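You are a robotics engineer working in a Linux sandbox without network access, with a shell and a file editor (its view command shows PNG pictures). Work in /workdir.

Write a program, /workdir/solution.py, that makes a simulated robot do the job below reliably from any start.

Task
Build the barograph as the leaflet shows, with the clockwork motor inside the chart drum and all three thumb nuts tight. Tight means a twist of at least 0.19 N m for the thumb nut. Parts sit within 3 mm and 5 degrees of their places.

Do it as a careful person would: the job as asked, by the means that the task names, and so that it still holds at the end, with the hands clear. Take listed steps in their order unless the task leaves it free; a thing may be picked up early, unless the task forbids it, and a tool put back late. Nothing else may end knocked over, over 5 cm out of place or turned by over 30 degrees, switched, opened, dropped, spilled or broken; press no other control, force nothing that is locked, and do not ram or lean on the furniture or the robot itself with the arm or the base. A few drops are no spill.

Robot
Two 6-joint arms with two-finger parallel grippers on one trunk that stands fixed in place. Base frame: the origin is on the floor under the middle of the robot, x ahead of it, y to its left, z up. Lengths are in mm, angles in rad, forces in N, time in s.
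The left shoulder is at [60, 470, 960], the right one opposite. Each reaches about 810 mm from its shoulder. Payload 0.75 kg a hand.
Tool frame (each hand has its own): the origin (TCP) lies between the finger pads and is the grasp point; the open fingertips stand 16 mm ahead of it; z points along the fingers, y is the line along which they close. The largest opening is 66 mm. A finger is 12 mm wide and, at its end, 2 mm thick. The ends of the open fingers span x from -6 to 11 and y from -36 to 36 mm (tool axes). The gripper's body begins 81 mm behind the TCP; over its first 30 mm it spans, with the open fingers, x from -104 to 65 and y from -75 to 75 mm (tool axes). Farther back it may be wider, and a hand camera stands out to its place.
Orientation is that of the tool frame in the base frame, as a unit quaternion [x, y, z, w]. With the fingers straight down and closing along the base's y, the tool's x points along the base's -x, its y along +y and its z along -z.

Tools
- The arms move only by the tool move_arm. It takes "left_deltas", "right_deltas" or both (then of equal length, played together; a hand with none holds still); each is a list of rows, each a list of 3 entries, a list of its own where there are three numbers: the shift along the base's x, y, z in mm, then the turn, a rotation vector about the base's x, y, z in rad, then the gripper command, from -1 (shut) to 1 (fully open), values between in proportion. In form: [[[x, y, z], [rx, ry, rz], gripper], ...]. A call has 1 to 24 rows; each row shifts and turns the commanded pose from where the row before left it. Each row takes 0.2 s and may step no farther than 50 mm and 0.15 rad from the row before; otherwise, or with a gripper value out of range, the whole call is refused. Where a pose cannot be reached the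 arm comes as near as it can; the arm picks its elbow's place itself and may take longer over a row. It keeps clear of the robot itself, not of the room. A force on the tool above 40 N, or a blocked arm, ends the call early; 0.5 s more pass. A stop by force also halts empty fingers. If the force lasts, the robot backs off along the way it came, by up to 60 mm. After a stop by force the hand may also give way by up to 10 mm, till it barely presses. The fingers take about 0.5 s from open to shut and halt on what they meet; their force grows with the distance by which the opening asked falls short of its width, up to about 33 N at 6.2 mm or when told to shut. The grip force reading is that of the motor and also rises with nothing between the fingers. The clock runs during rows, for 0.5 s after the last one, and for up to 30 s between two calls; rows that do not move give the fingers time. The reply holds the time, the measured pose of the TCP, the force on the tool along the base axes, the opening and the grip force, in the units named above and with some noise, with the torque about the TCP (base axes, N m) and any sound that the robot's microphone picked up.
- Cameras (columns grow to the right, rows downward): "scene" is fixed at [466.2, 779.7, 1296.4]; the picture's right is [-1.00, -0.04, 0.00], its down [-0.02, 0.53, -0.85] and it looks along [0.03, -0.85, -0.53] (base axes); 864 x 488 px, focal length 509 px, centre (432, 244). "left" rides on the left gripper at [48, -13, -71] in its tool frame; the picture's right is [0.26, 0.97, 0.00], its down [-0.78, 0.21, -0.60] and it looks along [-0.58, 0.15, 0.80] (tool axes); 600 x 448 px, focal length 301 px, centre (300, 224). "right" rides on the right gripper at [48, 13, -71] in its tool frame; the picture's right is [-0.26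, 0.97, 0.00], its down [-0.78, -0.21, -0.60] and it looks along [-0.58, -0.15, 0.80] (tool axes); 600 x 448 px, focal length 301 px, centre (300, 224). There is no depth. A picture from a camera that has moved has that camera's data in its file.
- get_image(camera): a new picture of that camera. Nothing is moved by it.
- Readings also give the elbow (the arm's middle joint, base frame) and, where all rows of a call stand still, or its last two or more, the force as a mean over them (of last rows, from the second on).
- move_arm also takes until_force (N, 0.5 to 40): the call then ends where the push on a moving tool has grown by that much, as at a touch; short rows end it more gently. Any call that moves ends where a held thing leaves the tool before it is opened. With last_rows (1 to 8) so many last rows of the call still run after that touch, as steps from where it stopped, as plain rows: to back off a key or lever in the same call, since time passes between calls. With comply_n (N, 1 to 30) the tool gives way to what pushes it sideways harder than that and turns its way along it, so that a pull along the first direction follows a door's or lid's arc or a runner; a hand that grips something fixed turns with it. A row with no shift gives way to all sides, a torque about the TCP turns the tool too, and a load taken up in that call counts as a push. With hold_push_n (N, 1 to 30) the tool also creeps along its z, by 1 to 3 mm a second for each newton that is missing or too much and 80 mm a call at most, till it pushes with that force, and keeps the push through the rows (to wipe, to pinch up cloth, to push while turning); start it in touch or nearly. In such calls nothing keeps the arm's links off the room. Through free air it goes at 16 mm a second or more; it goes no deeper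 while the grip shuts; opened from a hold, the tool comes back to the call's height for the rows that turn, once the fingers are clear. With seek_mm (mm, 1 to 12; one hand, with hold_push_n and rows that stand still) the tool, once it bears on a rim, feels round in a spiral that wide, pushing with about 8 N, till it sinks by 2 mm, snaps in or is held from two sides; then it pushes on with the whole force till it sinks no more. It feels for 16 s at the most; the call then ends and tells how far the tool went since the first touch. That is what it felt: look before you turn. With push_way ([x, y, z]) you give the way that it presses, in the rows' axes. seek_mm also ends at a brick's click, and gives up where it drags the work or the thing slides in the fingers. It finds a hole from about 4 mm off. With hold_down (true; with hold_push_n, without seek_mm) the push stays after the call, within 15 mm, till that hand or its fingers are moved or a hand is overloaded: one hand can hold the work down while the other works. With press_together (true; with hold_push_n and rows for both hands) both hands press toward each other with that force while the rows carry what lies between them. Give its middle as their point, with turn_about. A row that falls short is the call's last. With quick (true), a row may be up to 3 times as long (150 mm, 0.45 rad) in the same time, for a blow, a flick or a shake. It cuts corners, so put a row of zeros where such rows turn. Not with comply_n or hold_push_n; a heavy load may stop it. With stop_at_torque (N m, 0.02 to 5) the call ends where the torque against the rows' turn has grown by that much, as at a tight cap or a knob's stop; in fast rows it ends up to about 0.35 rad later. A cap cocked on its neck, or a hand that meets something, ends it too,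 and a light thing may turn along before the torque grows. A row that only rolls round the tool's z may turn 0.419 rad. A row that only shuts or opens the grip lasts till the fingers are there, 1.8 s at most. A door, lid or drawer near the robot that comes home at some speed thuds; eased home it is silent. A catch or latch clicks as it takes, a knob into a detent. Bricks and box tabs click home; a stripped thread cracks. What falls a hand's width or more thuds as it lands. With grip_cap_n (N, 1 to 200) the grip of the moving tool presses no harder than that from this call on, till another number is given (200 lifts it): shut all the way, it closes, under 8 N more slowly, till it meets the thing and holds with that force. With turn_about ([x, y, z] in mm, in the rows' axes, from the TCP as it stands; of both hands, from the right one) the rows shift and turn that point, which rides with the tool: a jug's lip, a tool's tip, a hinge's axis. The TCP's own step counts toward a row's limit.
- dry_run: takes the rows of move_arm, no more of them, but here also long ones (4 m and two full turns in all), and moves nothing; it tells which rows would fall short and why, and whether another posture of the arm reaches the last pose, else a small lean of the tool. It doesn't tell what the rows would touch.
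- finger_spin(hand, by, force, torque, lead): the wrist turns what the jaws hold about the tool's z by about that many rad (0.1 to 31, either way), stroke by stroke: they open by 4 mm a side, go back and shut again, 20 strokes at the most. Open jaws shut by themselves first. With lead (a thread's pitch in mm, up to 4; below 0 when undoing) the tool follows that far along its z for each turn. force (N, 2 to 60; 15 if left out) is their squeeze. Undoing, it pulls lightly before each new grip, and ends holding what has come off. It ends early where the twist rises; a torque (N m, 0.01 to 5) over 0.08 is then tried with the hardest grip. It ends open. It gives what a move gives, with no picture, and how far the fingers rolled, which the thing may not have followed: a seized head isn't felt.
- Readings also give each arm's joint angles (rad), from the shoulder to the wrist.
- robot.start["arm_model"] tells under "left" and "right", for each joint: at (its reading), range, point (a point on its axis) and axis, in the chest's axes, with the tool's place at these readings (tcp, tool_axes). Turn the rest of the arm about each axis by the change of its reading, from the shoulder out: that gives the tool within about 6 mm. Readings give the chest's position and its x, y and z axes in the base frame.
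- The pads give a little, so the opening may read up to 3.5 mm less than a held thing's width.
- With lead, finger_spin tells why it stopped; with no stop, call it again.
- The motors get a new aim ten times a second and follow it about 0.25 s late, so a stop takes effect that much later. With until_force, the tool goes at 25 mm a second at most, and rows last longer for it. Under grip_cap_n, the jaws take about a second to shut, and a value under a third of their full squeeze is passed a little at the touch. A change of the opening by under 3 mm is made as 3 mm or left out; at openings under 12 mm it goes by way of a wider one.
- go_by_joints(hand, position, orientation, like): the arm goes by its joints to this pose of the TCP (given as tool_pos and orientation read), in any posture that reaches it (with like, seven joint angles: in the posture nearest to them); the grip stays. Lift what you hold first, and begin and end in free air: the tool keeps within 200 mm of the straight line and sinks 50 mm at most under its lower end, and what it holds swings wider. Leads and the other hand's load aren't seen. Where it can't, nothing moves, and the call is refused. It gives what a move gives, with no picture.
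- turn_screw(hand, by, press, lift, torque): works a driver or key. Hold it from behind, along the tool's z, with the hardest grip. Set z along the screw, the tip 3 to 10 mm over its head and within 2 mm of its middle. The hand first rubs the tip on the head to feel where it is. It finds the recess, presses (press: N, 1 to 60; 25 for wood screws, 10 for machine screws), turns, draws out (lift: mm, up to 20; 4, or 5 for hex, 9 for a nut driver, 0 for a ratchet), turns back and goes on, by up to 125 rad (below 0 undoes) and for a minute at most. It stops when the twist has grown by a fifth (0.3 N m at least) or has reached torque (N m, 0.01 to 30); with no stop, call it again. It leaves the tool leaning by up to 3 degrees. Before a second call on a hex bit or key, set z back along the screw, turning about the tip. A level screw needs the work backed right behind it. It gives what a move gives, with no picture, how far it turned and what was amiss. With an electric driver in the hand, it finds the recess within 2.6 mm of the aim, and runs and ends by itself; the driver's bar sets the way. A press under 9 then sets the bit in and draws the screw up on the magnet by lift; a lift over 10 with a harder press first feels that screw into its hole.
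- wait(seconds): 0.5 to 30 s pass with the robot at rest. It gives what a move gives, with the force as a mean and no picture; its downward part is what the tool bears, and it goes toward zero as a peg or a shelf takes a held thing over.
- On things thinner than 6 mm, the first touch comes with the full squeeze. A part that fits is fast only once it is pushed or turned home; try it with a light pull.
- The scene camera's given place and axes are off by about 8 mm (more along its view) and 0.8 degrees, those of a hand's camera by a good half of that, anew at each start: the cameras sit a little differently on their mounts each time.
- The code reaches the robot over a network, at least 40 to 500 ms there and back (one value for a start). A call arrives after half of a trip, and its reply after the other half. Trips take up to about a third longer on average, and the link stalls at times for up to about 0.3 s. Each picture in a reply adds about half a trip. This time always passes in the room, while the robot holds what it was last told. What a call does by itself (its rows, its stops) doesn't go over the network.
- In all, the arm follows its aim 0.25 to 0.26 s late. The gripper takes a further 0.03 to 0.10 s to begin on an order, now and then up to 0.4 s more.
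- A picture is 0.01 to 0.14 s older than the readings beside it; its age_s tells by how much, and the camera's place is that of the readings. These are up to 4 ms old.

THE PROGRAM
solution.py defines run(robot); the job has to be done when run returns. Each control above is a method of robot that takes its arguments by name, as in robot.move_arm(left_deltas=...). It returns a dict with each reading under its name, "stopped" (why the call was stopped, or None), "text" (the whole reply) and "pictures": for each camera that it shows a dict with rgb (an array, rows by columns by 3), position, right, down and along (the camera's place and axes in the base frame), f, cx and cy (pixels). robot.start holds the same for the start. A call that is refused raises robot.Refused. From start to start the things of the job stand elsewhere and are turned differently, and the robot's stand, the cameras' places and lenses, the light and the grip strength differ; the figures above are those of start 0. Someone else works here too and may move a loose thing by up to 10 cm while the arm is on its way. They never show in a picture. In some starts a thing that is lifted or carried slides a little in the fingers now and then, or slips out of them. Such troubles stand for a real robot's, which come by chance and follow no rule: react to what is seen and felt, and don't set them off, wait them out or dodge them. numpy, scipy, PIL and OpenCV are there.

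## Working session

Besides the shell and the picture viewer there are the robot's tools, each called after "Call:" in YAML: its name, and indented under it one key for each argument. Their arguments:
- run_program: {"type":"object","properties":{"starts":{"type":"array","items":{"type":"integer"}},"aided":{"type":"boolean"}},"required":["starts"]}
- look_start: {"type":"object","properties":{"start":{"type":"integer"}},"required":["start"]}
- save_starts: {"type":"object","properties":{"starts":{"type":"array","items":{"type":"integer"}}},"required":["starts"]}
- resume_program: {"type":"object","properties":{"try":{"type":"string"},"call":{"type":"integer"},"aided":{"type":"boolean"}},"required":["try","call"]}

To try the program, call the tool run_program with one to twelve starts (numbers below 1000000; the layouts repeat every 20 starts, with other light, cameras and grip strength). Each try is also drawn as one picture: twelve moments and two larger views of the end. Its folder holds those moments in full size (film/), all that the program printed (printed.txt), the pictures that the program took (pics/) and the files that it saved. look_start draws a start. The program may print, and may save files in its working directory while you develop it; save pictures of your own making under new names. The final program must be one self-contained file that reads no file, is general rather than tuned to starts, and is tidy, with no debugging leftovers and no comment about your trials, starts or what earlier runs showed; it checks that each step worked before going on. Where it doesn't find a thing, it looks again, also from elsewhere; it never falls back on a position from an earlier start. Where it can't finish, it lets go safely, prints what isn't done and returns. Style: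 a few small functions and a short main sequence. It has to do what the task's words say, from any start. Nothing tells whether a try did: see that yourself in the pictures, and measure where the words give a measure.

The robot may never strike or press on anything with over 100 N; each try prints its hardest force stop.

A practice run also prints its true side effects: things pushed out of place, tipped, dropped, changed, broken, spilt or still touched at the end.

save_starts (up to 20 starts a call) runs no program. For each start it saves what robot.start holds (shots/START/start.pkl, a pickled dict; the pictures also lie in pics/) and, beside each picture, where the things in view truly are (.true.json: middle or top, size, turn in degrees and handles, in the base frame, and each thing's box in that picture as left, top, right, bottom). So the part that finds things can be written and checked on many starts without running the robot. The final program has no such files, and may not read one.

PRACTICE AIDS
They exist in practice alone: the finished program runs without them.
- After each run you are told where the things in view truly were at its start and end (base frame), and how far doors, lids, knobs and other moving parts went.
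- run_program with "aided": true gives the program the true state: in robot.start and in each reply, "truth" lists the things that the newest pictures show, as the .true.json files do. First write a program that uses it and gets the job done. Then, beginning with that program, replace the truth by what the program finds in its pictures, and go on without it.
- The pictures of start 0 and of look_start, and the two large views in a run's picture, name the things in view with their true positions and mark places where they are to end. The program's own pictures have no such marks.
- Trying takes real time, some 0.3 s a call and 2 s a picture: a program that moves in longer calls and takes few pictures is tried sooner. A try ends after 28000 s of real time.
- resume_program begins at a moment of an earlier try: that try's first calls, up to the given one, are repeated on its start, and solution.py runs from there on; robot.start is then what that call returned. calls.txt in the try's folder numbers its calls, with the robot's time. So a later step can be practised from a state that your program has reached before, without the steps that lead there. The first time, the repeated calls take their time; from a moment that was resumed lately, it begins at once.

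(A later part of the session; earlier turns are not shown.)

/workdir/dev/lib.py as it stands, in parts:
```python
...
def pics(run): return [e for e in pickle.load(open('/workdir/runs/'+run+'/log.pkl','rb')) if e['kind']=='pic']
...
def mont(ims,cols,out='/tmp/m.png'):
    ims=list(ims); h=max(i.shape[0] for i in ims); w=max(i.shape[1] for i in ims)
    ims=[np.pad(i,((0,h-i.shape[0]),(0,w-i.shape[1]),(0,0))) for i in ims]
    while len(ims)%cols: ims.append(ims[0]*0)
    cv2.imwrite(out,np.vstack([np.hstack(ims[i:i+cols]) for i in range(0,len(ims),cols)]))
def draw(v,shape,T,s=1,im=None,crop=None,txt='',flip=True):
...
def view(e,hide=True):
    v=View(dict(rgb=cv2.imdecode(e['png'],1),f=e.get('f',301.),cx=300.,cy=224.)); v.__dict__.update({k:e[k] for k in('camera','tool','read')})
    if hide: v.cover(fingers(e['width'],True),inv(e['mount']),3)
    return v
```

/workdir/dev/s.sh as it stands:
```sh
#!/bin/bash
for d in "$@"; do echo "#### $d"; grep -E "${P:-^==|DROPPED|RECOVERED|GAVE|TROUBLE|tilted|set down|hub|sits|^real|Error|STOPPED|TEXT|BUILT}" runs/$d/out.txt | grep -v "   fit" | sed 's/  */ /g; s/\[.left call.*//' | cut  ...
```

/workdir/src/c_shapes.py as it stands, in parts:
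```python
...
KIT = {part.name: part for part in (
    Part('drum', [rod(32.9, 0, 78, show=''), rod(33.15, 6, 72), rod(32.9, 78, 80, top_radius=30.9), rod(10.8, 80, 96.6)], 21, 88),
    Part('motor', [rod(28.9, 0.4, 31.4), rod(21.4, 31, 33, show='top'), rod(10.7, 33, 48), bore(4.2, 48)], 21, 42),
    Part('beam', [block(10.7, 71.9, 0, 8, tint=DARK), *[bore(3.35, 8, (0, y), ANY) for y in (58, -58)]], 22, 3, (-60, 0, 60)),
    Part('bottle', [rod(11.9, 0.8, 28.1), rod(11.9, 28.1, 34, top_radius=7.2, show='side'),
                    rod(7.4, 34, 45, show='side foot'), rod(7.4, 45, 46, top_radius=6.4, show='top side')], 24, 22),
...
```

```bash
cd /workdir; cat src/d_arm.py src/e_cal.py src/f_find.py src/f_plan.py
```

```text
# ---------------------------------------------------------------- one arm

OPEN, REACH = 66, 592
TABLE = 740
CLEAR = TABLE + 160     # a height above all that stands on the table
LAG = np.array([[2, 44, 13, 2, 5, 2], [-2, 4, -1, -2, -3, -2]]) / 1000   # joint minus command: falling, rising


class Trouble(Exception):
    """A step did not work."""


class Arm:
    """An arm commanded joint by joint, so that each joint's friction can be allowed for."""

    def __init__(self, robot, side):
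        self.robot, self.side = robot, side
        self.offsets, self.mount, self.given_mount = np.zeros(6), None, None
        self.opening, self.rising = OPEN, np.ones(6, bool)
        self.load = self.held = self.stand = None   # the part in hand, its pose in the tool, where to put it down
        self.note(robot.start)

    def note(self, reply):
        self.reply, self.width = reply, reply[self.side + '_grip_width']
        self.read = pose(reply[self.side + '_tool_pos'], Rotation.from_quat(reply[self.side + '_orientation']).as_rotvec())
        self.joints = backward(self.side, self.read) + self.offsets
        self.tool = forward(self.side, self.joints)

    def command(self, joints, lag):
        """The reading to ask for, so that the joints come to rest where they are wanted."""
        return joints - self.offsets - lag * [1, norm(wrist(self.side, forward(self.side, joints))[:2]) / 490, 1, 1, 1, 1]

    def relax(self):
        """Stays where it is without pushing. Stops and opening under load alter the command; this sets it anew."""
        self.want = self.peak = self.joints
        self.aim = self.command(self.joints, LAG.mean(0))
        tool = within_reach(self.side, forward(self.side, self.aim), REACH + 11)
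        self.aim = backward(self.side, tool)
        self.note(self.robot.go_by_joints(hand=self.side, position=tool[:3, 3].tolist(),
                                          orientation=Rotation.from_matrix(tool[:3, :3]).as_quat().tolist(),
                                          like=list(self.reply[self.side + '_joint angles'])))

    def rows(self, path):
        """Rows that take the joints along a path."""
        rows, grip = [], 2 * self.opening / OPEN - 1
        for self.want in path:
            self.peak = np.where(self.rising == (self.want > self.peak), self.want, self.peak)
            turns = abs(self.want - self.peak) > 0.0015
            self.rising, self.peak = self.rising ^ turns, np.where(turns, self.want, self.peak)
            aim = self.command(self.want, np.where(self.rising, LAG[1], LAG[0]))
            old, new = forward(self.side, np.array([self.aim, aim]))
            shift, turn = (new - old)[:3, 3], to_six(new @ inv(old))[3:]
            count = int(max(norm(shift) / 48, norm(turn) / 0.145)) + 1
            rows += [[(shift / count).tolist(), (turn / count).tolist(), grip]] * count
            self.aim = aim
        return rows

    def follow(self, tools, rest=1):
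        path = list(backward(self.side, np.array(tools)))
        drive({self: self.rows(path + path[-1:] * rest)})

    def go(self, goal, pace=45):
        """Moves straight through free air, at most `pace` mm a row and easing out, to near a pose."""
        for _ in range(2):
            self.want = self.peak = self.joints
            shift, swing = (goal - self.tool)[:3, 3], backward(self.side, goal) - self.joints
            count = int(1.5 * max(norm(shift), 300 * abs(swing).max()) / pace) + 1
            t = np.sin(np.arange(1, count + 1) / count * np.pi / 2)[:, None]
            tools = forward(self.side, self.joints + t * swing)
            tools[:, :3, 3] = self.tool[:3, 3] + t * shift
            self.follow([within_reach(self.side, tool, REACH + 8) for tool in tools])
            if norm((self.tool - goal)[:3, 3]) < 20:
                return
            self.relax()
        raise Trouble(f'the {self.side} arm does not get to {goal[:3, 3].round()}')

    def travel(self, goal):
        """Up, across above everything, and to a pose."""
        height = CLEAR + (20 if self.held is None else norm(self.held[:3, 3]))
        for tool in (self.tool, goal):
            tool = within_reach(self.side, pose(max(0, height - tool[2, 3]) * Z) @ tool)
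            if norm(tool - self.tool) > 12:
                self.go(tool, 35)
        if norm(goal - tool) > 1 or norm((goal - self.tool)[:3, :3]) > 0.1:
            self.go(goal, 20)

    def park(self):
        goal = tool_pose((330, -MIRROR[self.side] * 400, 1000), 0, 10 * DEG)
        if norm(goal - self.tool) > 40:
            self.travel(goal)

    def shift(self, by, pace=3, turn=0 * Z, about=0 * Z):
        """Shifts and turns the last command, so that joints that keep their way follow closely."""
        tool, count = forward(self.side, self.want), int(max(norm(by), 150 * norm(turn)) / pace) + 1
        self.follow([pose(about + t * by, t * turn) @ pose(-about) @ tool for t in np.arange(1, count + 1) / count])

    def creep(self, by, pace, turn, about, slack):
        """Like shift, but uses the slack (mm and rad, by axis) so that no joint has to turn back."""
        start, way = self.want, np.where(self.rising, 1, -1)
        nudged = forward(self.side, start + 1e-5 * np.diag(way)) @ inv(forward(self.side, start))
        steps, misfit = nnls((to_six(pose(-about) @ nudged @ pose(about)) / 1e-5 / slack).T, np.r_[by, turn] / slack)
        if misfit > 2.5:
            return self.shift(by, pace, turn, about)
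        count = int(norm(by) / pace) + 1
        self.follow(forward(self.side, start + np.outer(np.arange(1, count + 1) / count, way * steps)))

    def feel(self, onward, twist):
        """Presses down lightly while the wrist sweeps the tool onward in a zigzag, so that a bore finds its rod."""
        tool, t = forward(self.side, self.want), np.arange(1, 23) / 22
        swings = np.c_[4 / HAND * np.sin(7 * np.pi * t), onward / HAND / tool[2, 2] * t, twist * np.sin(4 * np.pi * t)]
        tools = tool @ pose(-HAND * Z, swings) @ pose(HAND * Z)
        tools[:, 2, 3] = tool[2, 3] + 2.6 / tool[2, 2] * t
        self.follow(tools)

    def set_opening(self, opening):
        self.opening = float(min(opening, OPEN))
        drive({self: [[[0, 0, 0], [0, 0, 0], 2 * self.opening / OPEN - 1]]})

    def grip(self, width):
        self.set_opening(0)
        if not -4.5 < self.width - width < 2.5:
            raise Trouble(f'the {self.side} hand closed to {self.width:.0f} mm instead of {width} mm')

    def let_go(self, opening):
        self.relax()
        self.load = self.held = None
        self.set_opening(opening)
        self.relax()

    def look(self, masked=True):
        """A picture, with the camera's pose, the tool's pose and the joints as read."""
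        picture = self.robot.get_image(camera=self.side)['pictures'][self.side]
        given = pose(picture['position'], Rotation.from_matrix(
            np.transpose([picture[k] for k in ('right', 'down', 'along')])).as_rotvec())
        if self.mount is None:
            self.mount = self.given_mount = inv(self.read) @ given
        view = View(picture)
        view.read = backward(self.side, given @ inv(self.given_mount))
        view.tool = forward(self.side, view.read + self.offsets)
        view.camera = view.tool @ self.mount
        if masked:
            self.hide_fingers(view)
        return view

    def hide_fingers(self, view):
        view.cover(fingers(self.width, whole=True), inv(self.mount), 3)

    def look_at(self, target, heading, lean, distance, roll=0, masked=True):
        """A picture with a point between the open fingertips, from `distance` or as near as the arm reaches."""
        mirror = MIRROR[self.side] * DEG
        tool = tool_pose((0, 0, 0), mirror * heading, lean * DEG) @ spin(Z, mirror * roll)
        eye = (self.mount if self.mount is not None else pose((48, 0, -71)))[:3, 3]
        ray = tool[:3, :3] @ ((8, 0, 16) - eye)
        tool[:3, 3] = target - tool[:3, :3] @ eye - distance * ray / norm(ray)
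        tool[2, 3] = max(tool[2, 3], CLEAR + 20)
        self.opening = OPEN
        self.travel(within_reach(self.side, tool, REACH - 7))
        self.follow([forward(self.side, self.want)], rest=0)
        return self.look(masked)


def within_reach(side, tool, reach=REACH):
    """The pose, drawn in toward the shoulder as far as the arm needs."""
    w = wrist(side, tool)
    return pose(-w * [1, 1, 0] * max(0, 1 - np.sqrt(reach**2 - w[2]**2) / norm(w[:2]))) @ tool


def drive(rows):
    """Plays the rows of one arm, or of both together."""
    count = max(map(len, rows.values()))
    for first in range(0, count, 24):
        robot = next(iter(rows)).robot
        reply = robot.move_arm(**{arm.side + '_deltas': (own + [[[0, 0, 0], [0, 0, 0], own[-1][2]]] * count)
                                  [first:min(first + 24, count)] for arm, own in rows.items()})
        for arm in rows:
            arm.note(reply)
        if reply['stopped']:
            for arm in rows:
                arm.relax()
            raise Trouble(reply['stopped'])


# ---------------------------------------------------------------- calibration on the plinth and the fingers

ARM_DOUBT = np.array([.03, .01, .01, .06, .015, .035, 6, 6, 6, .008, .008, .008])    # joints, camera mount
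VIEWPOINTS = [(15, 28, 350, 0), (35, 20, 290, 20), (20, 40, 360, 60), (75, 45, 370, 60), (75, 20, 300, -20),
              (75, 25, 320, -40), (10, 35, 390, -60)]   # heading, lean, distance, roll


class Calibration:
    """Least squares for the plinth's place and heading, and each arm's joint offsets and camera mount."""

    def __init__(self, arms):
        self.arms, self.sightings = arms, []
        self.prior = np.r_[45, 60, 0.08, ARM_DOUBT, ARM_DOUBT]
        self.x, self.spread = np.zeros(27), np.diag(self.prior**2)

    def plinth(self, x):
        return pose((565 + x[0], -50 + x[1], TABLE), x[2] * Z)

    def expect(self, x, arm, joints):
        """The pose in the arm's camera of the plinth (or, without joints, of the fingers)."""
        own = x[3 + 12 * self.arms.index(arm):][:12]
        mount = from_six(own[6:]) @ arm.given_mount
        return inv(mount) if joints is None else inv(forward(arm.side, joints + own[:6]) @ mount) @ self.plinth(x)

    def misfits(self, x):
        return [root @ to_six(back @ self.expect(x, arm, joints)) for arm, joints, back, root in self.sightings]

    def add(self, view, arm, shape, joints, noise):
        guess = self.expect(self.x, arm, joints)
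        slope = np.array([to_six(inv(guess) @ self.expect(self.x + 1e-5 * e, arm, joints)) for e in np.eye(27)]) / 1e-5
        for seed in range(3):
            found, spread, share = view.fit(shape, guess, 2 * slope.T @ self.spread @ slope + 9 * noise, True, seed)
            if share > 0.4:
                self.sightings.append((arm, joints, inv(found), inv(np.linalg.cholesky(2 * spread + noise))))
                self.solve()
                return True
        return False

    def solve(self):
        result = least_squares(lambda x: np.concatenate(self.misfits(x) + [x / self.prior]), self.x,
                               loss='soft_l1', f_scale=2, x_scale=self.prior, max_nfev=12)
        self.x, self.spread = result.x, inv(result.jac.T @ result.jac)
        for arm, own in zip(self.arms, self.x[3:].reshape(2, 12)):
            if arm.given_mount is not None:
                arm.offsets, arm.mount = own[:6], from_six(own[6:]) @ arm.given_mount
                arm.note(arm.reply)

    def look_round(self, arm, farther):
        """Looks at the plinth from several sides. Returns how often it was found."""
        seen = 0
        for heading, lean, distance, roll in VIEWPOINTS:
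            view = arm.look_at(self.plinth(self.x)[:3, 3] + 50 * Z, heading, lean, distance + farther, roll, False)
            if seen < 3:
                self.add(view, arm, fingers(arm.width), None, doubt(.15, .15, .15, .002, .002, .002))
            arm.hide_fingers(view)
            seen += self.add(view, arm, PLINTH, view.read, doubt(.4, .4, .4, .0015, .0015, .0015))
        arm.park()
        return seen


def calibrate(arms):
    """Calibrates both arms and their cameras. Returns the plinth's pose."""
    for farther in (0, 30, 60):
        fit = Calibration(arms)
        if all(fit.look_round(arm, farther) >= 5 for arm in arms):
            return fit.plinth(fit.x)
    raise Trouble('the plinth is not found')


# ---------------------------------------------------------------- finding things

CELL = 48
FOUND = 0.3     # the share of an outline that has to lie on edges


def locate(view, thing, spread, wider=(), needed=FOUND):
    """Refits a thing's pose to a picture; searches farther off have to do clearly better. Tells whether it was found."""
    guess = inv(view.camera) @ thing.pose
    found, _, share = view.fit(thing.shape, guess, spread)
    for seed, reach in enumerate([spread, *(wider or [6 * spread])]):
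        other, _, better = view.fit(thing.shape, guess, reach, True, seed)
        if better > share + (0.06 if seed else 0.03):
            found, share = other, better
    if share > needed:
        thing.pose = view.camera @ found
    return share > needed


def best_of(views, trials, blur):
    """For each trial (part, pose, offsets from it): the offset pose whose outline lies best on edges in all views."""
    sums = [np.zeros((2, len(offsets))) for _, _, offsets in trials]
    for view in views:
        for total, (part, middle, offsets) in zip(sums, trials):
            frame = inv(view.camera) @ middle
            if (abs(view.pixels(frame[:3, 3]) - view.middle) < np.add(view.middle, 30)).all():
                edges = outline(part.shape, inv(frame)[:3, 3])
                edges = edges[norm(edges[:, :2], axis=1) < 75]
                stride = len(edges) // 60 + 1
                total += stride * np.array(view.score(edges[::stride], frame @ offsets, blur))
        view.fields.clear()
    merits = [found / (seen + 25) for found, seen in sums]
    peaks = [(m.max(), part, middle @ offsets[m.argmax()]) for m, (part, middle, offsets) in zip(merits, trials)]
    return sorted(peaks, key=lambda peak: -peak[0])


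def candidates(views, kinds, middles):
    """What may stand about, the likeliest first: a grid search, then a fine one at each peak."""
    steps, trials, rng = np.arange(2 - CELL / 2, CELL / 2, 4), [], np.random.default_rng(0)
    for part in kinds:
        count = min(12, int(abs(part.corners[:, :2]).max() / 6) + 1) if part.long else 1
        yaws = ((np.arange(count) + 0.5) / count - 0.5) * 60 * DEG
        grid = from_six(np.array([(x, y, 0, 0, 0, angle) for x in steps for y in steps for angle in yaws]))
        for turn in spin(Z, part.yaws):
            turned = inv(turn) @ grid @ turn
            trials += [(part, pose(middle) @ turn, turned) for middle in middles]
    peaks = best_of(views, trials, 3)
    peaks = [peak for part in kinds for peak in [peak for peak in peaks if peak[1] is part][:40]]
    for blur, scale in ((2, 1), (1, 0.5), (1, 0.2)):
        peaks = best_of(views, [(part, frame, from_six(rng.normal(size=(400, 6)) * scale * [3, 3, 3, 0, 0, .04 * part.long]))
                                for _, part, frame in peaks], blur)
    peaks = [(merit * (0.7 if part.righted else 1), part.at(frame)) for merit, part, frame in peaks]
    return [part for merit, part in sorted(peaks, key=lambda peak: -peak[0]) if merit > 0.085]


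def footprint(part):
    """Points along the middle of a part, and its half width."""
    radius = part.corners[:, 0].max()
    along = np.linspace(part.corners[:, 1].min() + radius, part.corners[:, 1].max() - radius, 20)
    return carry(part.pose, np.outer(along, Y))[:, :2], radius


def overlap(one, two):
    (points, radius), (others, other_radius) = footprint(one), footprint(two)
    return norm(points[:, None] - others, axis=-1).min() < radius + other_radius - 6


def find_parts(views, names, fallen, refuted, middles):
    """For each name the likeliest part that no other one overlaps. Those named in `fallen` may lie on their sides.
    What has been refuted from close by is left out."""
    kinds = [KIT[name] for name in KIT if name in names] + [LYING[name] for name in LYING if name in fallen & set(names)]
    found, parts = candidates(views, kinds, middles), []
    found = [part for part in found if not any(part.shape is other.shape and overlap(part, other) for other in refuted)]
    for name in sorted(names, key=lambda name: (name in fallen, list(KIT).index(name))):
        parts += [part for part in found if part.name == name and not any(overlap(part, other) for other in parts)][:1]
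    return parts


def overturned(view, nut):
    """Whether what looks like a standing nut has its hub on top."""
    offsets = pose(np.random.default_rng(0).normal(0, 0.2, (30, 3)))
    return best_of([view], [(HUB, nut.pose, offsets)], 1)[0][0] > 0.035


def room_in_front(views, plinth):
    """The distance from the plinth's front to the table's edge."""
    edge = outline([block(0.01, 260, -0.1, 0, show='top')], 300 * Z)
    shifts = from_six(np.array([(-78 - gap, 0, 0, 0, 0, angle) for gap in range(20, 200) for angle in np.arange(-4, 4.1, .5) * DEG]))
    merits = 0
    for view in views:
        merits += view.score(edge, inv(view.camera) @ pose(plinth[:3, 3]) @ shifts, 2)[0]
        view.fields.clear()
    return -78 - shifts[merits.argmax(), 0, 3]


# ---------------------------------------------------------------- choosing how to hold things

PAD = np.array([3.5, 0, 10])    # the point of the tool that is set on a part's grip point
HEADINGS, LEANS = np.arange(-180, 180, 7.5) * DEG, np.arange(0, 53, 2.5) * DEG
RIGHTING_LEANS = np.arange(-37.5, 53, 5) * DEG


def grip_pose(point, heading, lean):
    tool = spin(Z, heading) @ spin(Y, np.pi - np.asarray(lean))
    tool[..., :3, 3] = point - tool[..., :3, :3] @ PAD
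    return tool


def tip_depth(lean):
    """How far the fingertips reach below the grip point."""
    return 5.7 * abs(np.sin(lean)) + 6.3 * np.cos(lean)


def grip_point(part, frame, lean):
    """Where to grip a part: as low as it asks, but with the fingertips off the board."""
    floor = min(frame[2, 3], TABLE + 8) if frame[2, 3] < TABLE + 25 else frame[2, 3]
    point, dip = frame[:3, 3] + part.grip * frame[:3, 2], (part.width / 2 + 7) * norm(frame[:2, 2])
    return np.r_[point[:2], max(point[2], floor + tip_depth(lean) + dip + 1.5)]


def play(held, *sigmas):
    """The covariance of a held part's pose, from how far it may shift and turn about the pads in the tool's axes."""
    motions = to_six(inv(held) @ pose(PAD) @ from_six(1e-4 * np.diag(sigmas)) @ pose(-PAD) @ held) / 1e-4
    return motions.T @ motions


def surface(things):
    """Points on the things, in the base frame."""
    return np.vstack([carry(t.pose, np.vstack([s.corners, s.edges[:, :3]])) for t in things for s in t.shape])


def grip_costs(side, point, moves, opening, obstacles, headings, leans=LEANS):
    """For each lean and heading, how awkward it is to grip at `point` and make each of the straight moves."""
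    tools = grip_pose(point, headings[None], leans[:, None])
    stretch = np.max([norm(wrist(side, pose(move) @ tools), axis=-1) for move in [0 * Z, *moves]], 0)
    _, _, _, roll, pitch, twist = np.moveaxis(abs(backward(side, tools)), -1, 0)
    possible = (stretch < REACH + 5) & (wrist(side, tools)[..., 0] > 160) & (roll < 2.4) & (pitch < 2.1) & (twist < 2.95)
    near = obstacles[(norm((obstacles - point)[:, :2], axis=1) < 220) & (obstacles[:, 2] > point[2] - 12)]
    near = np.unique((near / 2).round() * 2, axis=0)
    solids, room = hand(min(opening, OPEN)), np.full(tools.shape[:2], -np.inf)
    for index in zip(*np.nonzero(possible)):
        points = carry(inv(tools[index]), near)
        room[index] = min([(points @ s.planes[:, :3].T + s.planes[:, 3]).max(1).min(initial=12) for s in solids]
                          + [carry(tools[index], s.corners)[:, 2].min() - TABLE - 12 for s in solids[2:]])
    return (np.where(room > -4, (12 - room)**2 / 6, np.inf) + (stretch - REACH + 12).clip(0)**2 / 40
            + 4 * abs(leans[:, None]) + twist + 100 * (0.5 - pitch).clip(0) + 100 * (roll - 1.7).clip(0))


Plan = namedtuple('Plan', 'cost arm part final goal pick place', defaults=[None] * 6)     # pick, place: heading and lean


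def plans(arm, part, goal, depth, righting, obstacles):
    """Ways to pick a part up and to lower it by `depth` to `goal`. The lean stays the same, so that the part stays
    as it is, or it changes by a quarter turn, so that a fallen part is righted."""
    final = part.righted if righting else part
    for way in np.array([MIRROR[arm.side]] if depth else [1, -1]) * np.pi / 2:
        leans = (RIGHTING_LEANS, RIGHTING_LEANS + way) if righting else (LEANS, LEANS)
        total, grips = 0, []
        for kind, frame, rise, gap, lean in ((part, part.pose, part.height - part.grip + 35, 20, leans[0]),
                                             (final, goal, depth + 38, 10, leans[1])):
            headings = np.array([yaw(frame) + way]) if kind.long else HEADINGS
            costs = grip_costs(arm.side, grip_point(kind, frame, 0.6), [rise * Z], kind.width + gap, obstacles, headings, lean)
            total += costs.min(1)
            grips.append(np.c_[headings[costs.argmin(1)], lean])
        yield Plan(total.min(), arm, part, final, goal, *(grip[total.argmin()] for grip in grips))
```

```bash
cd /workdir; dev/s.sh 038_start20 038_start23 038_start37; cat dev/lib.py
```

```text
#### 038_start20
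 tilted set()
== bottle (45, -128) right cost 4.1 [-30. 12.5] [97.5 12.5] True call 125
 sits True [0.6, 0.61, 0.3] [ -0.32 -0.2 -10.7 0.68 -1.03 0. ] ('[ 0.2 -0.2 53. ] yaw 40.0 tilt 0;', ([470.0, -48.0, 812.0], -91.0))
== capsule (20, -25) left cost 9.1 [-82.5 42.5] [-75. 42.5] True call 160
!! TROUBLE fit the capsule is not seen in the hand pic 51 fit 157 
 set down left call 209 t 508 at [436.99 -35.18 829.37] F [ 7. -7.6 -6.6] M [-0.02 -0.15 0.23] w 63.4 f 0.1 capsule [440.65 -41.45 786.89]
 sits False [0.09, 0.08, 0.1] [ 0.17 0.12 3.41 -0.13 1.03 -0. ] ('[-49.1 29.5 36. ] yaw -87.0 tilt 0;', ([468.0, -45.0, 812.0], -91.0))
 tilted set()
== capsule (20, -25) right cost 6.6 [-30. 17.5] [67.5 17.5] True call 269
 sits True [0.74, 0.74, 0.75] [-0.58 -0.23 0.41 0.16 -0.05 0. ] ('[-0.5 -0.7 44. ] yaw 11.0 tilt 0;', ([468.0, -45.0, 812.0], -91.0))
== capsule (20, -25) left cost 9.1 [-75. 40.] [-75. 40.] True call 328
!! TROUBLE fit the capsule is not seen in the hand pic 100 fit 380 
 STOPPED 375 stopped in row 8 (left hand): the force on the tool passed its limit at 40 N (the readings are from after the stop); the commanded pose i
 TEXT 375 stops so far: 1, the hardest at 40 N
 TEXT 375 stopped in row 8 (left hand): the force on the tool passed its limit at 40 N (the readings are from after the stop); the commanded pose is n
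 STOPPED 383 stopped in row 8 (left hand): the force on the tool passed its limit at 40 N (the readings are from after the stop); the commanded pose i
 STOPPED 391 stopped in row 8 (left hand): the force on the tool passed its limit at 40 N (the readings are from after the stop); the commanded pose i
real 2493 s cpu 373 s calls 392 pics 103
#### 038_start23
 tilted set()
== bottle (45, -128) right cost 4.1 [37.5 12.5] [97.5 12.5] True call 124
 sits True [0.53, 0.53, 0.27] [-0.32 -0.33 -9.29 1.04 -1.54 0. ] ('[ 0. 0. 53.] yaw -36.0 tilt 0;', ([468.0, -49.0, 812.0], -90.0))
== capsule (20, -25) left cost 8.9 [-75. 42.5] [-75. 42.5] True call 162
!! TROUBLE fit the capsule is not where it was pic 42 fit 99 
 tilted set()
== capsule (20, -25) right cost 32.6 [82.5 7.5] [52.5 7.5] True call 221
!! TROUBLE fit the capsule is not where it was pic 58 fit 107 
 tilted set()
== capsule (20, -25) left cost 33.0 [-75. 45.] [-75. 45.] True call 279
!! TROUBLE fit the capsule is not where it was pic 74 fit 115 
 tilted set()
== capsule (20, -25) left cost 8.8 [-60. 42.5] [-75. 42.5] True call 336
DROPPED from 92 capsule
!! TROUBLE fit dropped on purpose pic 91 fit 128 
real 1984 s cpu 566 s calls 352 pics 91
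#### 038_start37
 tilted set()
== bottle (45, -128) right cost 3.6 [-15. 12.5] [90. 12.5] True call 124
 sits True [0.61, 0.6, 0.21] [ -0.7 -0.43 -17.19 1.18 -2.31 0. ] ('[ 0. 0. 53.] yaw 17.0 tilt 0;', ([472.0, 1.0, 812.0], -90.0))
== capsule (20, -25) left cost 9.2 [-75. 40.] [-75. 40.] True call 162
 TEXT 177 heard: thud
DROPPED from 108 capsule
!! TROUBLE fit dropped on purpose pic 43 fit 104 
 tilted set()
== capsule (20, -25) left cost 10.3 [-135. 40.] [-75. 40.] True call 230
!! TROUBLE fit the capsule is not where it was pic 59 fit 112 
 tilted set()
== capsule (20, -25) left cost 8.9 [-82.5 40. ] [-75. 40.] True call 290
 STOPPED 304 stopped in row 5 (left hand): the held thing left the tool; the commanded pose is now the measured one
 TEXT 304 heard: thud
 TEXT 304 stopped in row 5 (left hand): the held thing left the tool; the commanded pose is now the measured one
!! TROUBLE fit stopped in row 5 (left hand): the held thing left the tool; the commanded pose is now the measured one pic 76 fit 125 
 tilted set()
== capsule (20, -25) left cost 8.9 [-90. 40.] [-75. 40.] True call 357
 STOPPED 383 stopped in row 7 (left hand): the held thing left the tool; the commanded pose is now the measured one
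!! TROUBLE fit stopped in row 7 (left hand): the held thing left the tool; the commanded pose is now the measured one pic 98 fit 173 
real 2195 s cpu 576 s calls 384 pics 98
import sys,pickle,time,glob
for f in sorted(glob.glob('/workdir/src/[a-y]_*.py')): exec(compile(open(f).read(),f,'exec'))
np.set_printoptions(precision=2,suppress=True,linewidth=200)
def pics(run): return [e for e in pickle.load(open('/workdir/runs/'+run+'/log.pkl','rb')) if e['kind']=='pic']
def cam_of(pic):
    T=np.eye(4); T[:3,:3]=Rotation.from_matrix(np.array([pic['right'],pic['down'],pic['along']]).T).as_matrix(); T[:3,3]=pic['position']; return T
def mont(ims,cols,out='/tmp/m.png'):
    ims=list(ims); h=max(i.shape[0] for i in ims); w=max(i.shape[1] for i in ims)
    ims=[np.pad(i,((0,h-i.shape[0]),(0,w-i.shape[1]),(0,0))) for i in ims]
    while len(ims)%cols: ims.append(ims[0]*0)
    cv2.imwrite(out,np.vstack([np.hstack(ims[i:i+cols]) for i in range(0,len(ims),cols)]))
def draw(v,shape,T,s=1,im=None,crop=None,txt='',flip=True):
    if im is None:
        im=v.rgb[...,::-1].copy(); im[v.free==0]=im[v.free==0]*.7+[40,0,0]
        im=cv2.resize(im,None,fx=s,fy=s,interpolation=cv2.INTER_CUBIC)
    e=outline(shape,inv(T)[:3,3]); at,n,w=v.project(e,T); off,cl,fr=v.nearest_edges(at,n,e[:,7],2)
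    for i,p in enumerate(at):
        if np.abs(p).max()<2000: cv2.circle(im,tuple(np.rint(((p+.5)*s-.5)*8).astype(int).tolist()),7,(255,255,0) if not fr[i] else (0,255,0) if abs(off[i])<.8 and cl[i]>.3 else (0,0,255),-1,cv2.LINE_AA,3)
    if crop:
        c=((at.min(0)+at.max(0))/2*s).clip(0,[600*s,448*s]).astype(int); im=np.pad(im,((crop,crop),(crop,crop),(0,0)))[c[1]:c[1]+2*crop,c[0]:c[0]+2*crop]
    if flip: im=im[::-1,::-1].copy()
    if txt: cv2.putText(im,txt,(4,14),0,.5,(0,255,255))
    return im
MOUNT={'left':pose((48.4,-12.3,-70.9),(-.543,-.419,1.263)),'right':pose((48.2,12.3,-70.7),(-.4476,-.583,1.7585))}
def views(run):
    o=[]
    for e in pickle.load(open('/workdir/runs/'+run+'/log.pkl','rb')):
        if e['kind']!='pic': continue
        o.append(e)
    return o
def view(e,hide=True):
    v=View(dict(rgb=cv2.imdecode(e['png'],1),f=e.get('f',301.),cx=300.,cy=224.)); v.__dict__.update({k:e[k] for k in('camera','tool','read')})
    if hide: v.cover(fingers(e['width'],True),inv(e['mount']),3)
    return v
```

```bash
cd /workdir; sed -n '/== capsule/,$p' runs/038_start20/out.txt | grep -v "peaks" | cut -c1-210 | grep -v "   fit" | head -90
```

```text
== capsule (20, -25) left cost 9.1 [-82.5  42.5] [-75.   42.5] True call 160
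 picked left call 173 t 428 at [551.26 356.92 801.03] F [10.4  0.2 -5.9] M [ 0.08 -0.18  0.18] w 50.6 f 30.6 held [10.26  0.   16.52] from [552.66 353.89 749.57]
  m 42 [ 6.01  7.77 34.75] tilt [ 0.05 -0.15]  held [10.69 -0.2  16.62] w 50.6 q [0.65, 0.43, 0.65, 0.56, 0.56, 0.56] [0.0]
  m 43 [ 3.21  5.91 21.85] tilt [ 0.23 -0.23]  held [10.17 -0.12 16.48] w 50.6 q [0.65, 0.65, 0.69, 0.59, 0.59, 0.59] [0.0]
  m 44 [ 2.33  4.46 36.42] tilt [ 0.03 -2.47]  held [-4.77  0.01  0.09] w 50.6 q [0.58, 0.58, 0.66, 0.49, 0.49, 0.49] [0.0]
  m 45 [ 0.02  0.54 10.42] tilt [ 0.15 -1.7 ]  held [-3.25 -0.13  2.6 ] w 50.6 q [0.62, 0.61, 0.62, 0.43, 0.43, 0.43] [0.6]
  m 46 [-0.9   2.26 -1.27] tilt [ 0.05 -1.2 ]  held [-2.96 -0.07  2.61] w 49.6 q [0.6, 0.62, 0.6, 0.37, 0.37, 0.38] [2.3]
  feel left call 187 t 464 at [488.94 -68.98 837.12] F [-4.7  6.6  3.2] M [ 0.11  0.16 -0.11] w 49.6 f 28.0
  m 47 [ -0.62   2.42 -14.22] tilt [ 0.02 -0.76]  held [-2.38 -0.28  3.24] w 49.6 q [0.53, 0.55, 0.53, 0.37, 0.37, 0.37] [2.3]
  m 48 [ -0.73   2.19 -20.87] tilt [ 0.07 -0.56]  held [-2.37 -0.19  3.09] w 49.6 q [0.54, 0.46, 0.39, 0.36, 0.36, 0.36] [2.3]
  m 49 [  0.47  -1.01 -24.05] tilt [ 0.   -0.62]  held [-3.69 -0.18  5.65] w 49.6 q [0.28, 0.47, 0.48, 0.35, 0.35, 0.35] [2.3]
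  feel left call 197 t 484 at [486.53 -67.17 827.38] F [ 2.2 -4.8 -4.6] M [-0.1   0.06 -0.06] w 49.6 f 28.4
!! TROUBLE fit the capsule is not seen in the hand pic 51 fit 157 ['left call 198 t 484 at [486.53 -67.17 827.38] F [ 2.2 -4.8 -4.6] M [-0.1   0.06 -0.06] w 49.6 f 28.4', 'right call 198 t 402 at [ 330.81 -399.
CHECKPOINT trouble198 call 198
Trouble: the capsule is not seen in the hand
 set down left call 209 t 508 at [436.99 -35.18 829.37] F [ 7.  -7.6 -6.6] M [-0.02 -0.15  0.23] w 63.4 f 0.1 capsule [440.65 -41.45 786.89]
 sits False [0.09, 0.08, 0.1] [ 0.17  0.12  3.41 -0.13  1.03 -0.  ] ('[-49.1  29.5  36. ] yaw -87.0 tilt 0;', ([468.0, -45.0, 812.0], -91.0))
survey room 153.0 call 269
   drum (array([657.5, 324.1, 749.9]), np.float64(0.0), array([ 0., -3.]))
   motor (array([660. , 214.1, 748.1]), np.float64(0.0), array([ 1., -3.]))
   beam (array([ 524.9, -379.8,  756.5]), np.float64(-3.7), array([-3., -1.]))
   pillar (array([ 670. , -324.2,  747.9]), np.float64(0.0), array([-2., -2.]))
   pillar (array([ 665.9, -384.1,  748.3]), np.float64(0.0), array([-2., -2.]))
   nut (array([ 464. , -310.7,  747.7]), np.float64(0.0), array([-3., -1.]))
   nut (array([ 460.2, -370.6,  747.7]), np.float64(0.0), array([-4., -1.]))
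   nut (array([477.8, 355.9, 748.5]), np.float64(0.0), array([ 1., -2.]))
   pen (array([ 584.2, -484.3,  755.2]), np.float64(-4.3), array([-10., -86.]))
   capsule (array([438.8, -42.3, 769. ]), np.float64(0.0), array([-0., -2.]))
   capsule (array([478.4, 281.8, 749.3]), np.float64(0.0), array([ 0., -3.]))
   capsule (array([553.6, 283.2, 748.7]), np.float64(0.0), array([ 1., -3.]))
   capsule (array([479.2, 212.7, 748.6]), np.float64(0.0), array([ 0., -2.]))
   capsule (array([553.7, 213.3, 748.7]), np.float64(0.0), array([-0., -3.]))
   tilted set()
CHECKPOINT survey269 call 269
== capsule (20, -25) right cost 6.6 [-30.   17.5] [67.5 17.5] True call 269
 picked right call 281 t 688 at [439.88 -38.15 827.38] F [-1.3 -1.8 -5.5] M [ 0.17 -0.14  0.05] w 50.9 f 31.3 held [ 6.3   0.   18.96] from [439.85 -39.43 770.89]
  m 72 [-7.98  3.93 35.09] tilt [-0.01  0.28]  held [ 6.25 -0.36 19.53] w 50.9 q [0.62, 0.63, 0.63, 0.67, 0.67, 0.67] [2.3]
  m 73 [-3.4   2.59 24.56] tilt [-0.06 -0.12]  held [ 6.03 -0.21 19.48] w 50.9 q [0.65, 0.66, 0.66, 0.66, 0.66, 0.66] [0.0]
  m 74 [-3.15  1.38 14.7 ] tilt [-0.09 -0.04]  held [ 6.06  0.01 19.31] w 50.9 q [0.65, 0.65, 0.65, 0.67, 0.67, 0.67] [0.0]
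  m 75 [-1.53 -0.46  5.01] tilt [-0.13 -0.14]  held [ 6.38 -0.05 19.33] w 50.9 q [0.65, 0.65, 0.65, 0.64, 0.64, 0.64] [0.0]
  m 76 [-2.73 -2.45  0.7 ] tilt [0.38 0.4 ]  held [ 6.15 -0.33 19.42] w 50.9 q [0.66, 0.66, 0.66, 0.62, 0.62, 0.62] [0.0]
  m 77 [-0.93 -2.57  0.64] tilt [0.24 0.04]  held [ 6.36 -0.4  19.62] w 50.9 q [0.65, 0.65, 0.65, 0.62, 0.62, 0.62] [1.2]
  feel right call 298 t 731 at [489.39 -70.09 871.18] F [-3.  -1.6  7.6] M [-0.07  0.02 -0.01] w 50.9 f 30.8
  m 78 [ 0.7   0.72 -0.86] tilt [2.44 6.16]  held [ 7.8  -0.28 18.71] w 50.9 q [0.12, 0.7, 0.66, 0.62, 0.62, 0.62] [1.2]
  feel right call 300 t 739 at [494.6  -64.45 870.98] F [-1.3 -2.8  5.2] M [ 0.17 -0.22 -0.07] w 50.6 f 30.7
  m 79 [ 5.61  5.28 -0.54] tilt [ 4.56 13.87]  held [ 9.34 -0.12 17.18] w 50.6 q [0.09, 0.66, 0.16, 0.62, 0.63, 0.6] [1.2]
  m 80 [ 2.99  4.28 28.61] tilt [ 5.02 14.6 ]  held [ 9.14 -0.42 17.09] w 50.6 q [0.67, 0.67, 0.67, 0.64, 0.64, 0.64] [1.2]
  m 81 [-4.42  0.82 24.96] tilt [-0.03 -0.01]  held [ 9.12 -0.41 17.52] w 50.6 q [0.69, 0.68, 0.69, 0.72, 0.72, 0.72] [30.6]
  m 82 [-3.01 -3.65 15.19] tilt [-1.22 -0.55]  held [ 9.17 -0.63 17.42] w 50.6 q [0.69, 0.69, 0.69, 0.66, 0.66, 0.66] [2.3]
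  m 83 [-3.44 -3.02  7.3 ] tilt [-0.02 -0.3 ]  held [ 9.38 -0.35 17.17] w 50.6 q [0.67, 0.67, 0.67, 0.64, 0.64, 0.64] [5.3]
  m 84 [-2.79 -2.56  3.68] tilt [ 0.48 -0.01]  held [ 9.75 -0.22 17.45] w 50.6 q [0.66, 0.66, 0.66, 0.61, 0.61, 0.61] [0.1]
  feel right call 313 t 774 at [486.73 -74.48 863.44] F [-4.9 -3.4  1.5] M [ 0.06 -0.21 -0.07] w 50.6 f 30.3
  m 85 [-0.76  0.11 -7.82] tilt [ 0.41 -0.41]  held [ 9.61  0.08 17.29] w 50.6 q [0.68, 0.68, 0.69, 0.56, 0.56, 0.56] [0.1]
  m 86 [  0.09  -0.36 -19.66] tilt [ 0.21 -0.25]  held [ 9.47 -0.23 17.14] w 50.6 q [0.65, 0.65, 0.65, 0.53, 0.53, 0.53] [0.1]
  m 87 [ -0.27  -0.45 -33.11] tilt [ 0.51 -0.02]  held [ 9.42 -0.11 17.43] w 50.6 q [0.66, 0.66, 0.66, 0.52, 0.52, 0.52] [0.1]
 sits True [0.74, 0.74, 0.75] [-0.58 -0.23  0.41  0.16 -0.05  0.  ] ('[-0.5 -0.7 44. ] yaw 11.0 tilt 0;', ([468.0, -45.0, 812.0], -91.0))
CHECKPOINT 02 call 328
-- real 2060 cpu 345
== capsule (20, -25) left cost 9.1 [-75.  40.] [-75.  40.] True call 328
 picked left call 341 t 839 at [475.76 288.31 800.68] F [ 8.3 -1.8 -6.5] M [ 0.11 -0.14  0.17] w 49.3 f 30.8 held [ 8.7   0.   18.07] from [478.67 283.62 748.79]
  m 91 [ 8.13  6.89 40.04] tilt [-0.12  0.2 ]  held [ 8.46 -0.36 17.78] w 49.3 q [0.64, 0.64, 0.65, 0.59, 0.59, 0.59] [0.1]
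  m 92 [ 4.29  5.49 25.32] tilt [-0.08 -0.02]  held [ 8.37  0.08 17.98] w 49.3 q [0.63, 0.35, 0.65, 0.56, 0.56, 0.56] [0.2]
  m 93 [ 1.    5.73 38.41] tilt [ 0.07 -2.5 ]  held [-7.65 -0.03 -2.34] w 49.3 q [0.63, 0.63, 0.7, 0.48, 0.48, 0.48] [0.8]
  m 94 [-0.2   0.8   2.56] tilt [ 0.07 -1.32]  held [-7.1  -0.17 -0.77] w 49.3 q [0.6, 0.6, 0.61, 0.37, 0.37, 0.37] [2.9]
  feel left call 353 t 875 at [487.3  -66.91 833.69] F [-13.9  15.    3.4] M [ 0.15  0.26 -0.11] w 49.3 f 30.6
  m 95 [  0.46   0.99 -12.74] tilt [ 0.02 -0.74]  held [-6.59 -0.48 -0.5 ] w 49.3 q [0.58, 0.55, 0.57, 0.35, 0.35, 0.35] [2.9]
  m 96 [  0.54   1.15 -21.38] tilt [ 0.08 -0.72]  held [-7.15 -0.11 -0.77] w 49.3 q [0.22, 0.37, 0.35, 0.37, 0.37, 0.37] [2.9]
  m 97 [  0.56   0.72 -21.88] tilt [-0.07 -0.58]  held [-6.89  0.25 -0.09] w 49.3 q [0.26, 0.29, 0.52, 0.39, 0.39, 0.39] [2.9]
  feel left call 363 t 897 at [485.08 -64.61 824.06] F [ 3.6 -7.  -3.5] M [ 0.02  0.22 -0.12] w 49.3 f 31.3
  m 98 [ -0.01   1.   -20.62] tilt [ 0.05 -0.63]  held [-7.94 -0.28 -1.78] w 49.3 q [0.3, 0.23, 0.52, 0.21, 0.39, 0.2] [2.9]
  feel left call 367 t 907 at [486.54 -66.48 824.17] F [-8.2 12.7 16.1] M [ 1.54  0.23 -0.21] w 49.3 f 30.6
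!! TROUBLE fit the capsule is not seen in the hand pic 100 fit 380 ['left call 368 t 907 at [486.54 -66.48 824.17] F [-8.2 12.7 16.1] M [ 1.54  0.23 -0.21] w 49.3 f 30.6', 'right call 368 t 814 at [ 330.68 -400
CHECKPOINT trouble368 call 368
Trouble: the capsule is not seen in the hand
   STOPPED 375 stopped in row 8 (left hand): the force on the tool passed its limit at 40 N (the readings are from after the stop); the commanded pose is now the measured one
   TEXT 375 stops so far: 1, the hardest at 40 N
   TEXT 375 stopped in row 8 (left hand): the force on the tool passed its limit at 40 N (the readings are from after the stop); the commanded pose is now the measured one
Trouble: stopped in row 8 (left hand): the force on the tool passed its limit at 40 N (the readings are from after the stop); the commanded pose is now the measured one
   STOPPED 383 stopped in row 8 (left hand): the force on the tool passed its limit at 40 N (the readings are from after the stop); the commanded pose is now the measured one
Trouble: stopped in row 8 (left hand): the force on the tool passed its limit at 40 N (the readings are from after the stop); the commanded pose is now the measured one
   STOPPED 391 stopped in row 8 (left hand): the force on the tool passed its limit at 40 N (the readings are from after the stop); the commanded pose is now the measured one
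Trouble: stopped in row 8 (left hand): the force on the tool passed its limit at 40 N (the readings are from after the stop); the commanded pose is now the measured one
Traceback (most recent call last):
  File "solution.py", line 1339, in run
    try: main(Spy(robot))
         ~~~~^^^^^^^^^^^^
  File "solution.py", line 1375, in main
    assemble(Bench(robot))
    ~~~~~~~~^^^^^^^^^^^^^^
  File "solution.py", line 1199, in assemble
```

```bash
cd /workdir; ls runs/038_start20 | head -80; ls runs/038_start20/film
```

```text
calls.txt
cp_01.pkl
cp_02.pkl
cp_moved00.pkl
cp_survey269.pkl
cp_survey95.pkl
cp_trouble198.pkl
cp_trouble368.pkl
film
film.png
fit0025.jpg
fit0036.jpg
fit0037.jpg
fit0048.jpg
fit0049.jpg
fit0060.jpg
fit0073.jpg
fit0084.jpg
fit0085.jpg
fit0086.jpg
fit0087.jpg
fit0096.jpg
fit0097.jpg
fit0108.jpg
fit0120.jpg
fit0121.jpg
fit0131.jpg
fit0132.jpg
fit0138.jpg
fit0139.jpg
fit0143.jpg
fit0145.jpg
fit0146.jpg
fit0148.jpg
fit0152.jpg
fit0153.jpg
fit0155.jpg
fit0156.jpg
fit0157.jpg
fit0160.jpg
fit0161.jpg
fit0168.jpg
fit0169.jpg
fit0170.jpg
fit0174.jpg
fit0175.jpg
fit0176.jpg
fit0180.jpg
fit0181.jpg
fit0182.jpg
fit0192.jpg
fit0205.jpg
fit0216.jpg
fit0217.jpg
fit0229.jpg
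fit0236.jpg
fit0240.jpg
fit0241.jpg
fit0243.jpg
fit0245.jpg
fit0252.jpg
fit0264.jpg
fit0265.jpg
fit0276.jpg
fit0289.jpg
fit0300.jpg
fit0301.jpg
fit0308.jpg
fit0309.jpg
fit0310.jpg
fit0312.jpg
fit0313.jpg
fit0324.jpg
fit0330.jpg
fit0336.jpg
fit0337.jpg
fit0347.jpg
fit0348.jpg
fit0354.jpg
fit0355.jpg
00_0s.png
01_27s.png
02_73s.png
03_109s.png
04_142s.png
05_179s.png
06_296s.png
07_376s.png
08_474s.png
09_590s.png
10_827s.png
11_960s.png
```

```bash
cd /workdir; cat > dev/t.py <<'E'
exec(open('dev/lib.py').read())
P=pics('038_start20'); ims=[]
for i in (43,44,92,93):
    e=P[i]; v=view(e); ims.append(draw(v,KIT['capsule'].shape,inv(v.camera)@e['part_pose'],txt=str(i)))
mont(ims,2)
E
python3 dev/t.py; grep -E "pic (44|93) " runs/038_start20/out.txt | cut -c1-200
```

```text
   fit 112 pic 44 see_load n=2 share 0.58 moved [ 0.08  0.1   0.19 -0.03 -0.29 -0.  ] sd [0.16 0.31 0.13 0.19 0.23 0.68]
   fit 113 pic 44 see_load n=2 share 0.58 moved [ 0.09  0.11  0.19 -0.04 -0.31 -0.  ] sd [0.16 0.31 0.13 0.19 0.23 0.68]
   fit 114 pic 44 see_load n=2 share 0.58 moved [ 0.08  0.13  0.2  -0.03 -0.31 -0.  ] sd [0.16 0.33 0.14 0.2  0.23 0.68]
   fit 115 pic 44 see_load n=2 share 0.66 moved [-0.01  0.07 22.38  2.5  -0.51 -0.01] sd [0.28 0.71 0.06 0.13 0.14 0.97]
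   fit 116 pic 44 see_plinth n=21 share 0.49 moved [ 0.06  0.01 -1.    0.13 -0.07  0.01] sd [0.19 0.19 0.13 0.03 0.06 0.1 ]
   fit 117 pic 44 see_plinth n=21 share 0.49 moved [ 0.06  0.01 -1.    0.13 -0.07  0.01] sd [0.19 0.19 0.13 0.03 0.06 0.1 ]
   fit 118 pic 44 see_plinth n=21 share 0.49 moved [ 0.08  0.   -1.01  0.12 -0.07 -0.  ] sd [0.2  0.19 0.13 0.03 0.06 0.1 ]
   fit 335 pic 93 see_load n=2 share 0.63 moved [ 0.16 -0.13  0.38  0.12 -0.14  0.01] sd [0.17 0.28 0.14 0.2  0.24 0.68]
   fit 336 pic 93 see_load n=2 share 0.63 moved [ 0.16 -0.13  0.38  0.12 -0.13  0.01] sd [0.17 0.28 0.14 0.2  0.24 0.68]
   fit 337 pic 93 see_load n=2 share 0.63 moved [ 0.15 -0.13  0.38  0.12 -0.13  0.01] sd [0.17 0.29 0.15 0.21 0.24 0.68]
   fit 338 pic 93 see_load n=2 share 0.70 moved [ 0.08  0.37 26.33  2.74 -0.3  -0.01] sd [0.41 0.58 0.05 0.13 0.13 0.97]
   fit 339 pic 93 see_plinth n=23 share 0.48 moved [ 0.01  0.36 -0.96  0.14 -0.09 -0.01] sd [0.16 0.17 0.13 0.03 0.05 0.09]
   fit 340 pic 93 see_plinth n=23 share 0.48 moved [ 0.02  0.35 -0.97  0.14 -0.08 -0.02] sd [0.16 0.17 0.13 0.03 0.05 0.09]
   fit 341 pic 93 see_plinth n=23 share 0.48 moved [ 0.03  0.35 -0.98  0.14 -0.09 -0.02] sd [0.16 0.18 0.13 0.03 0.06 0.09]
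```

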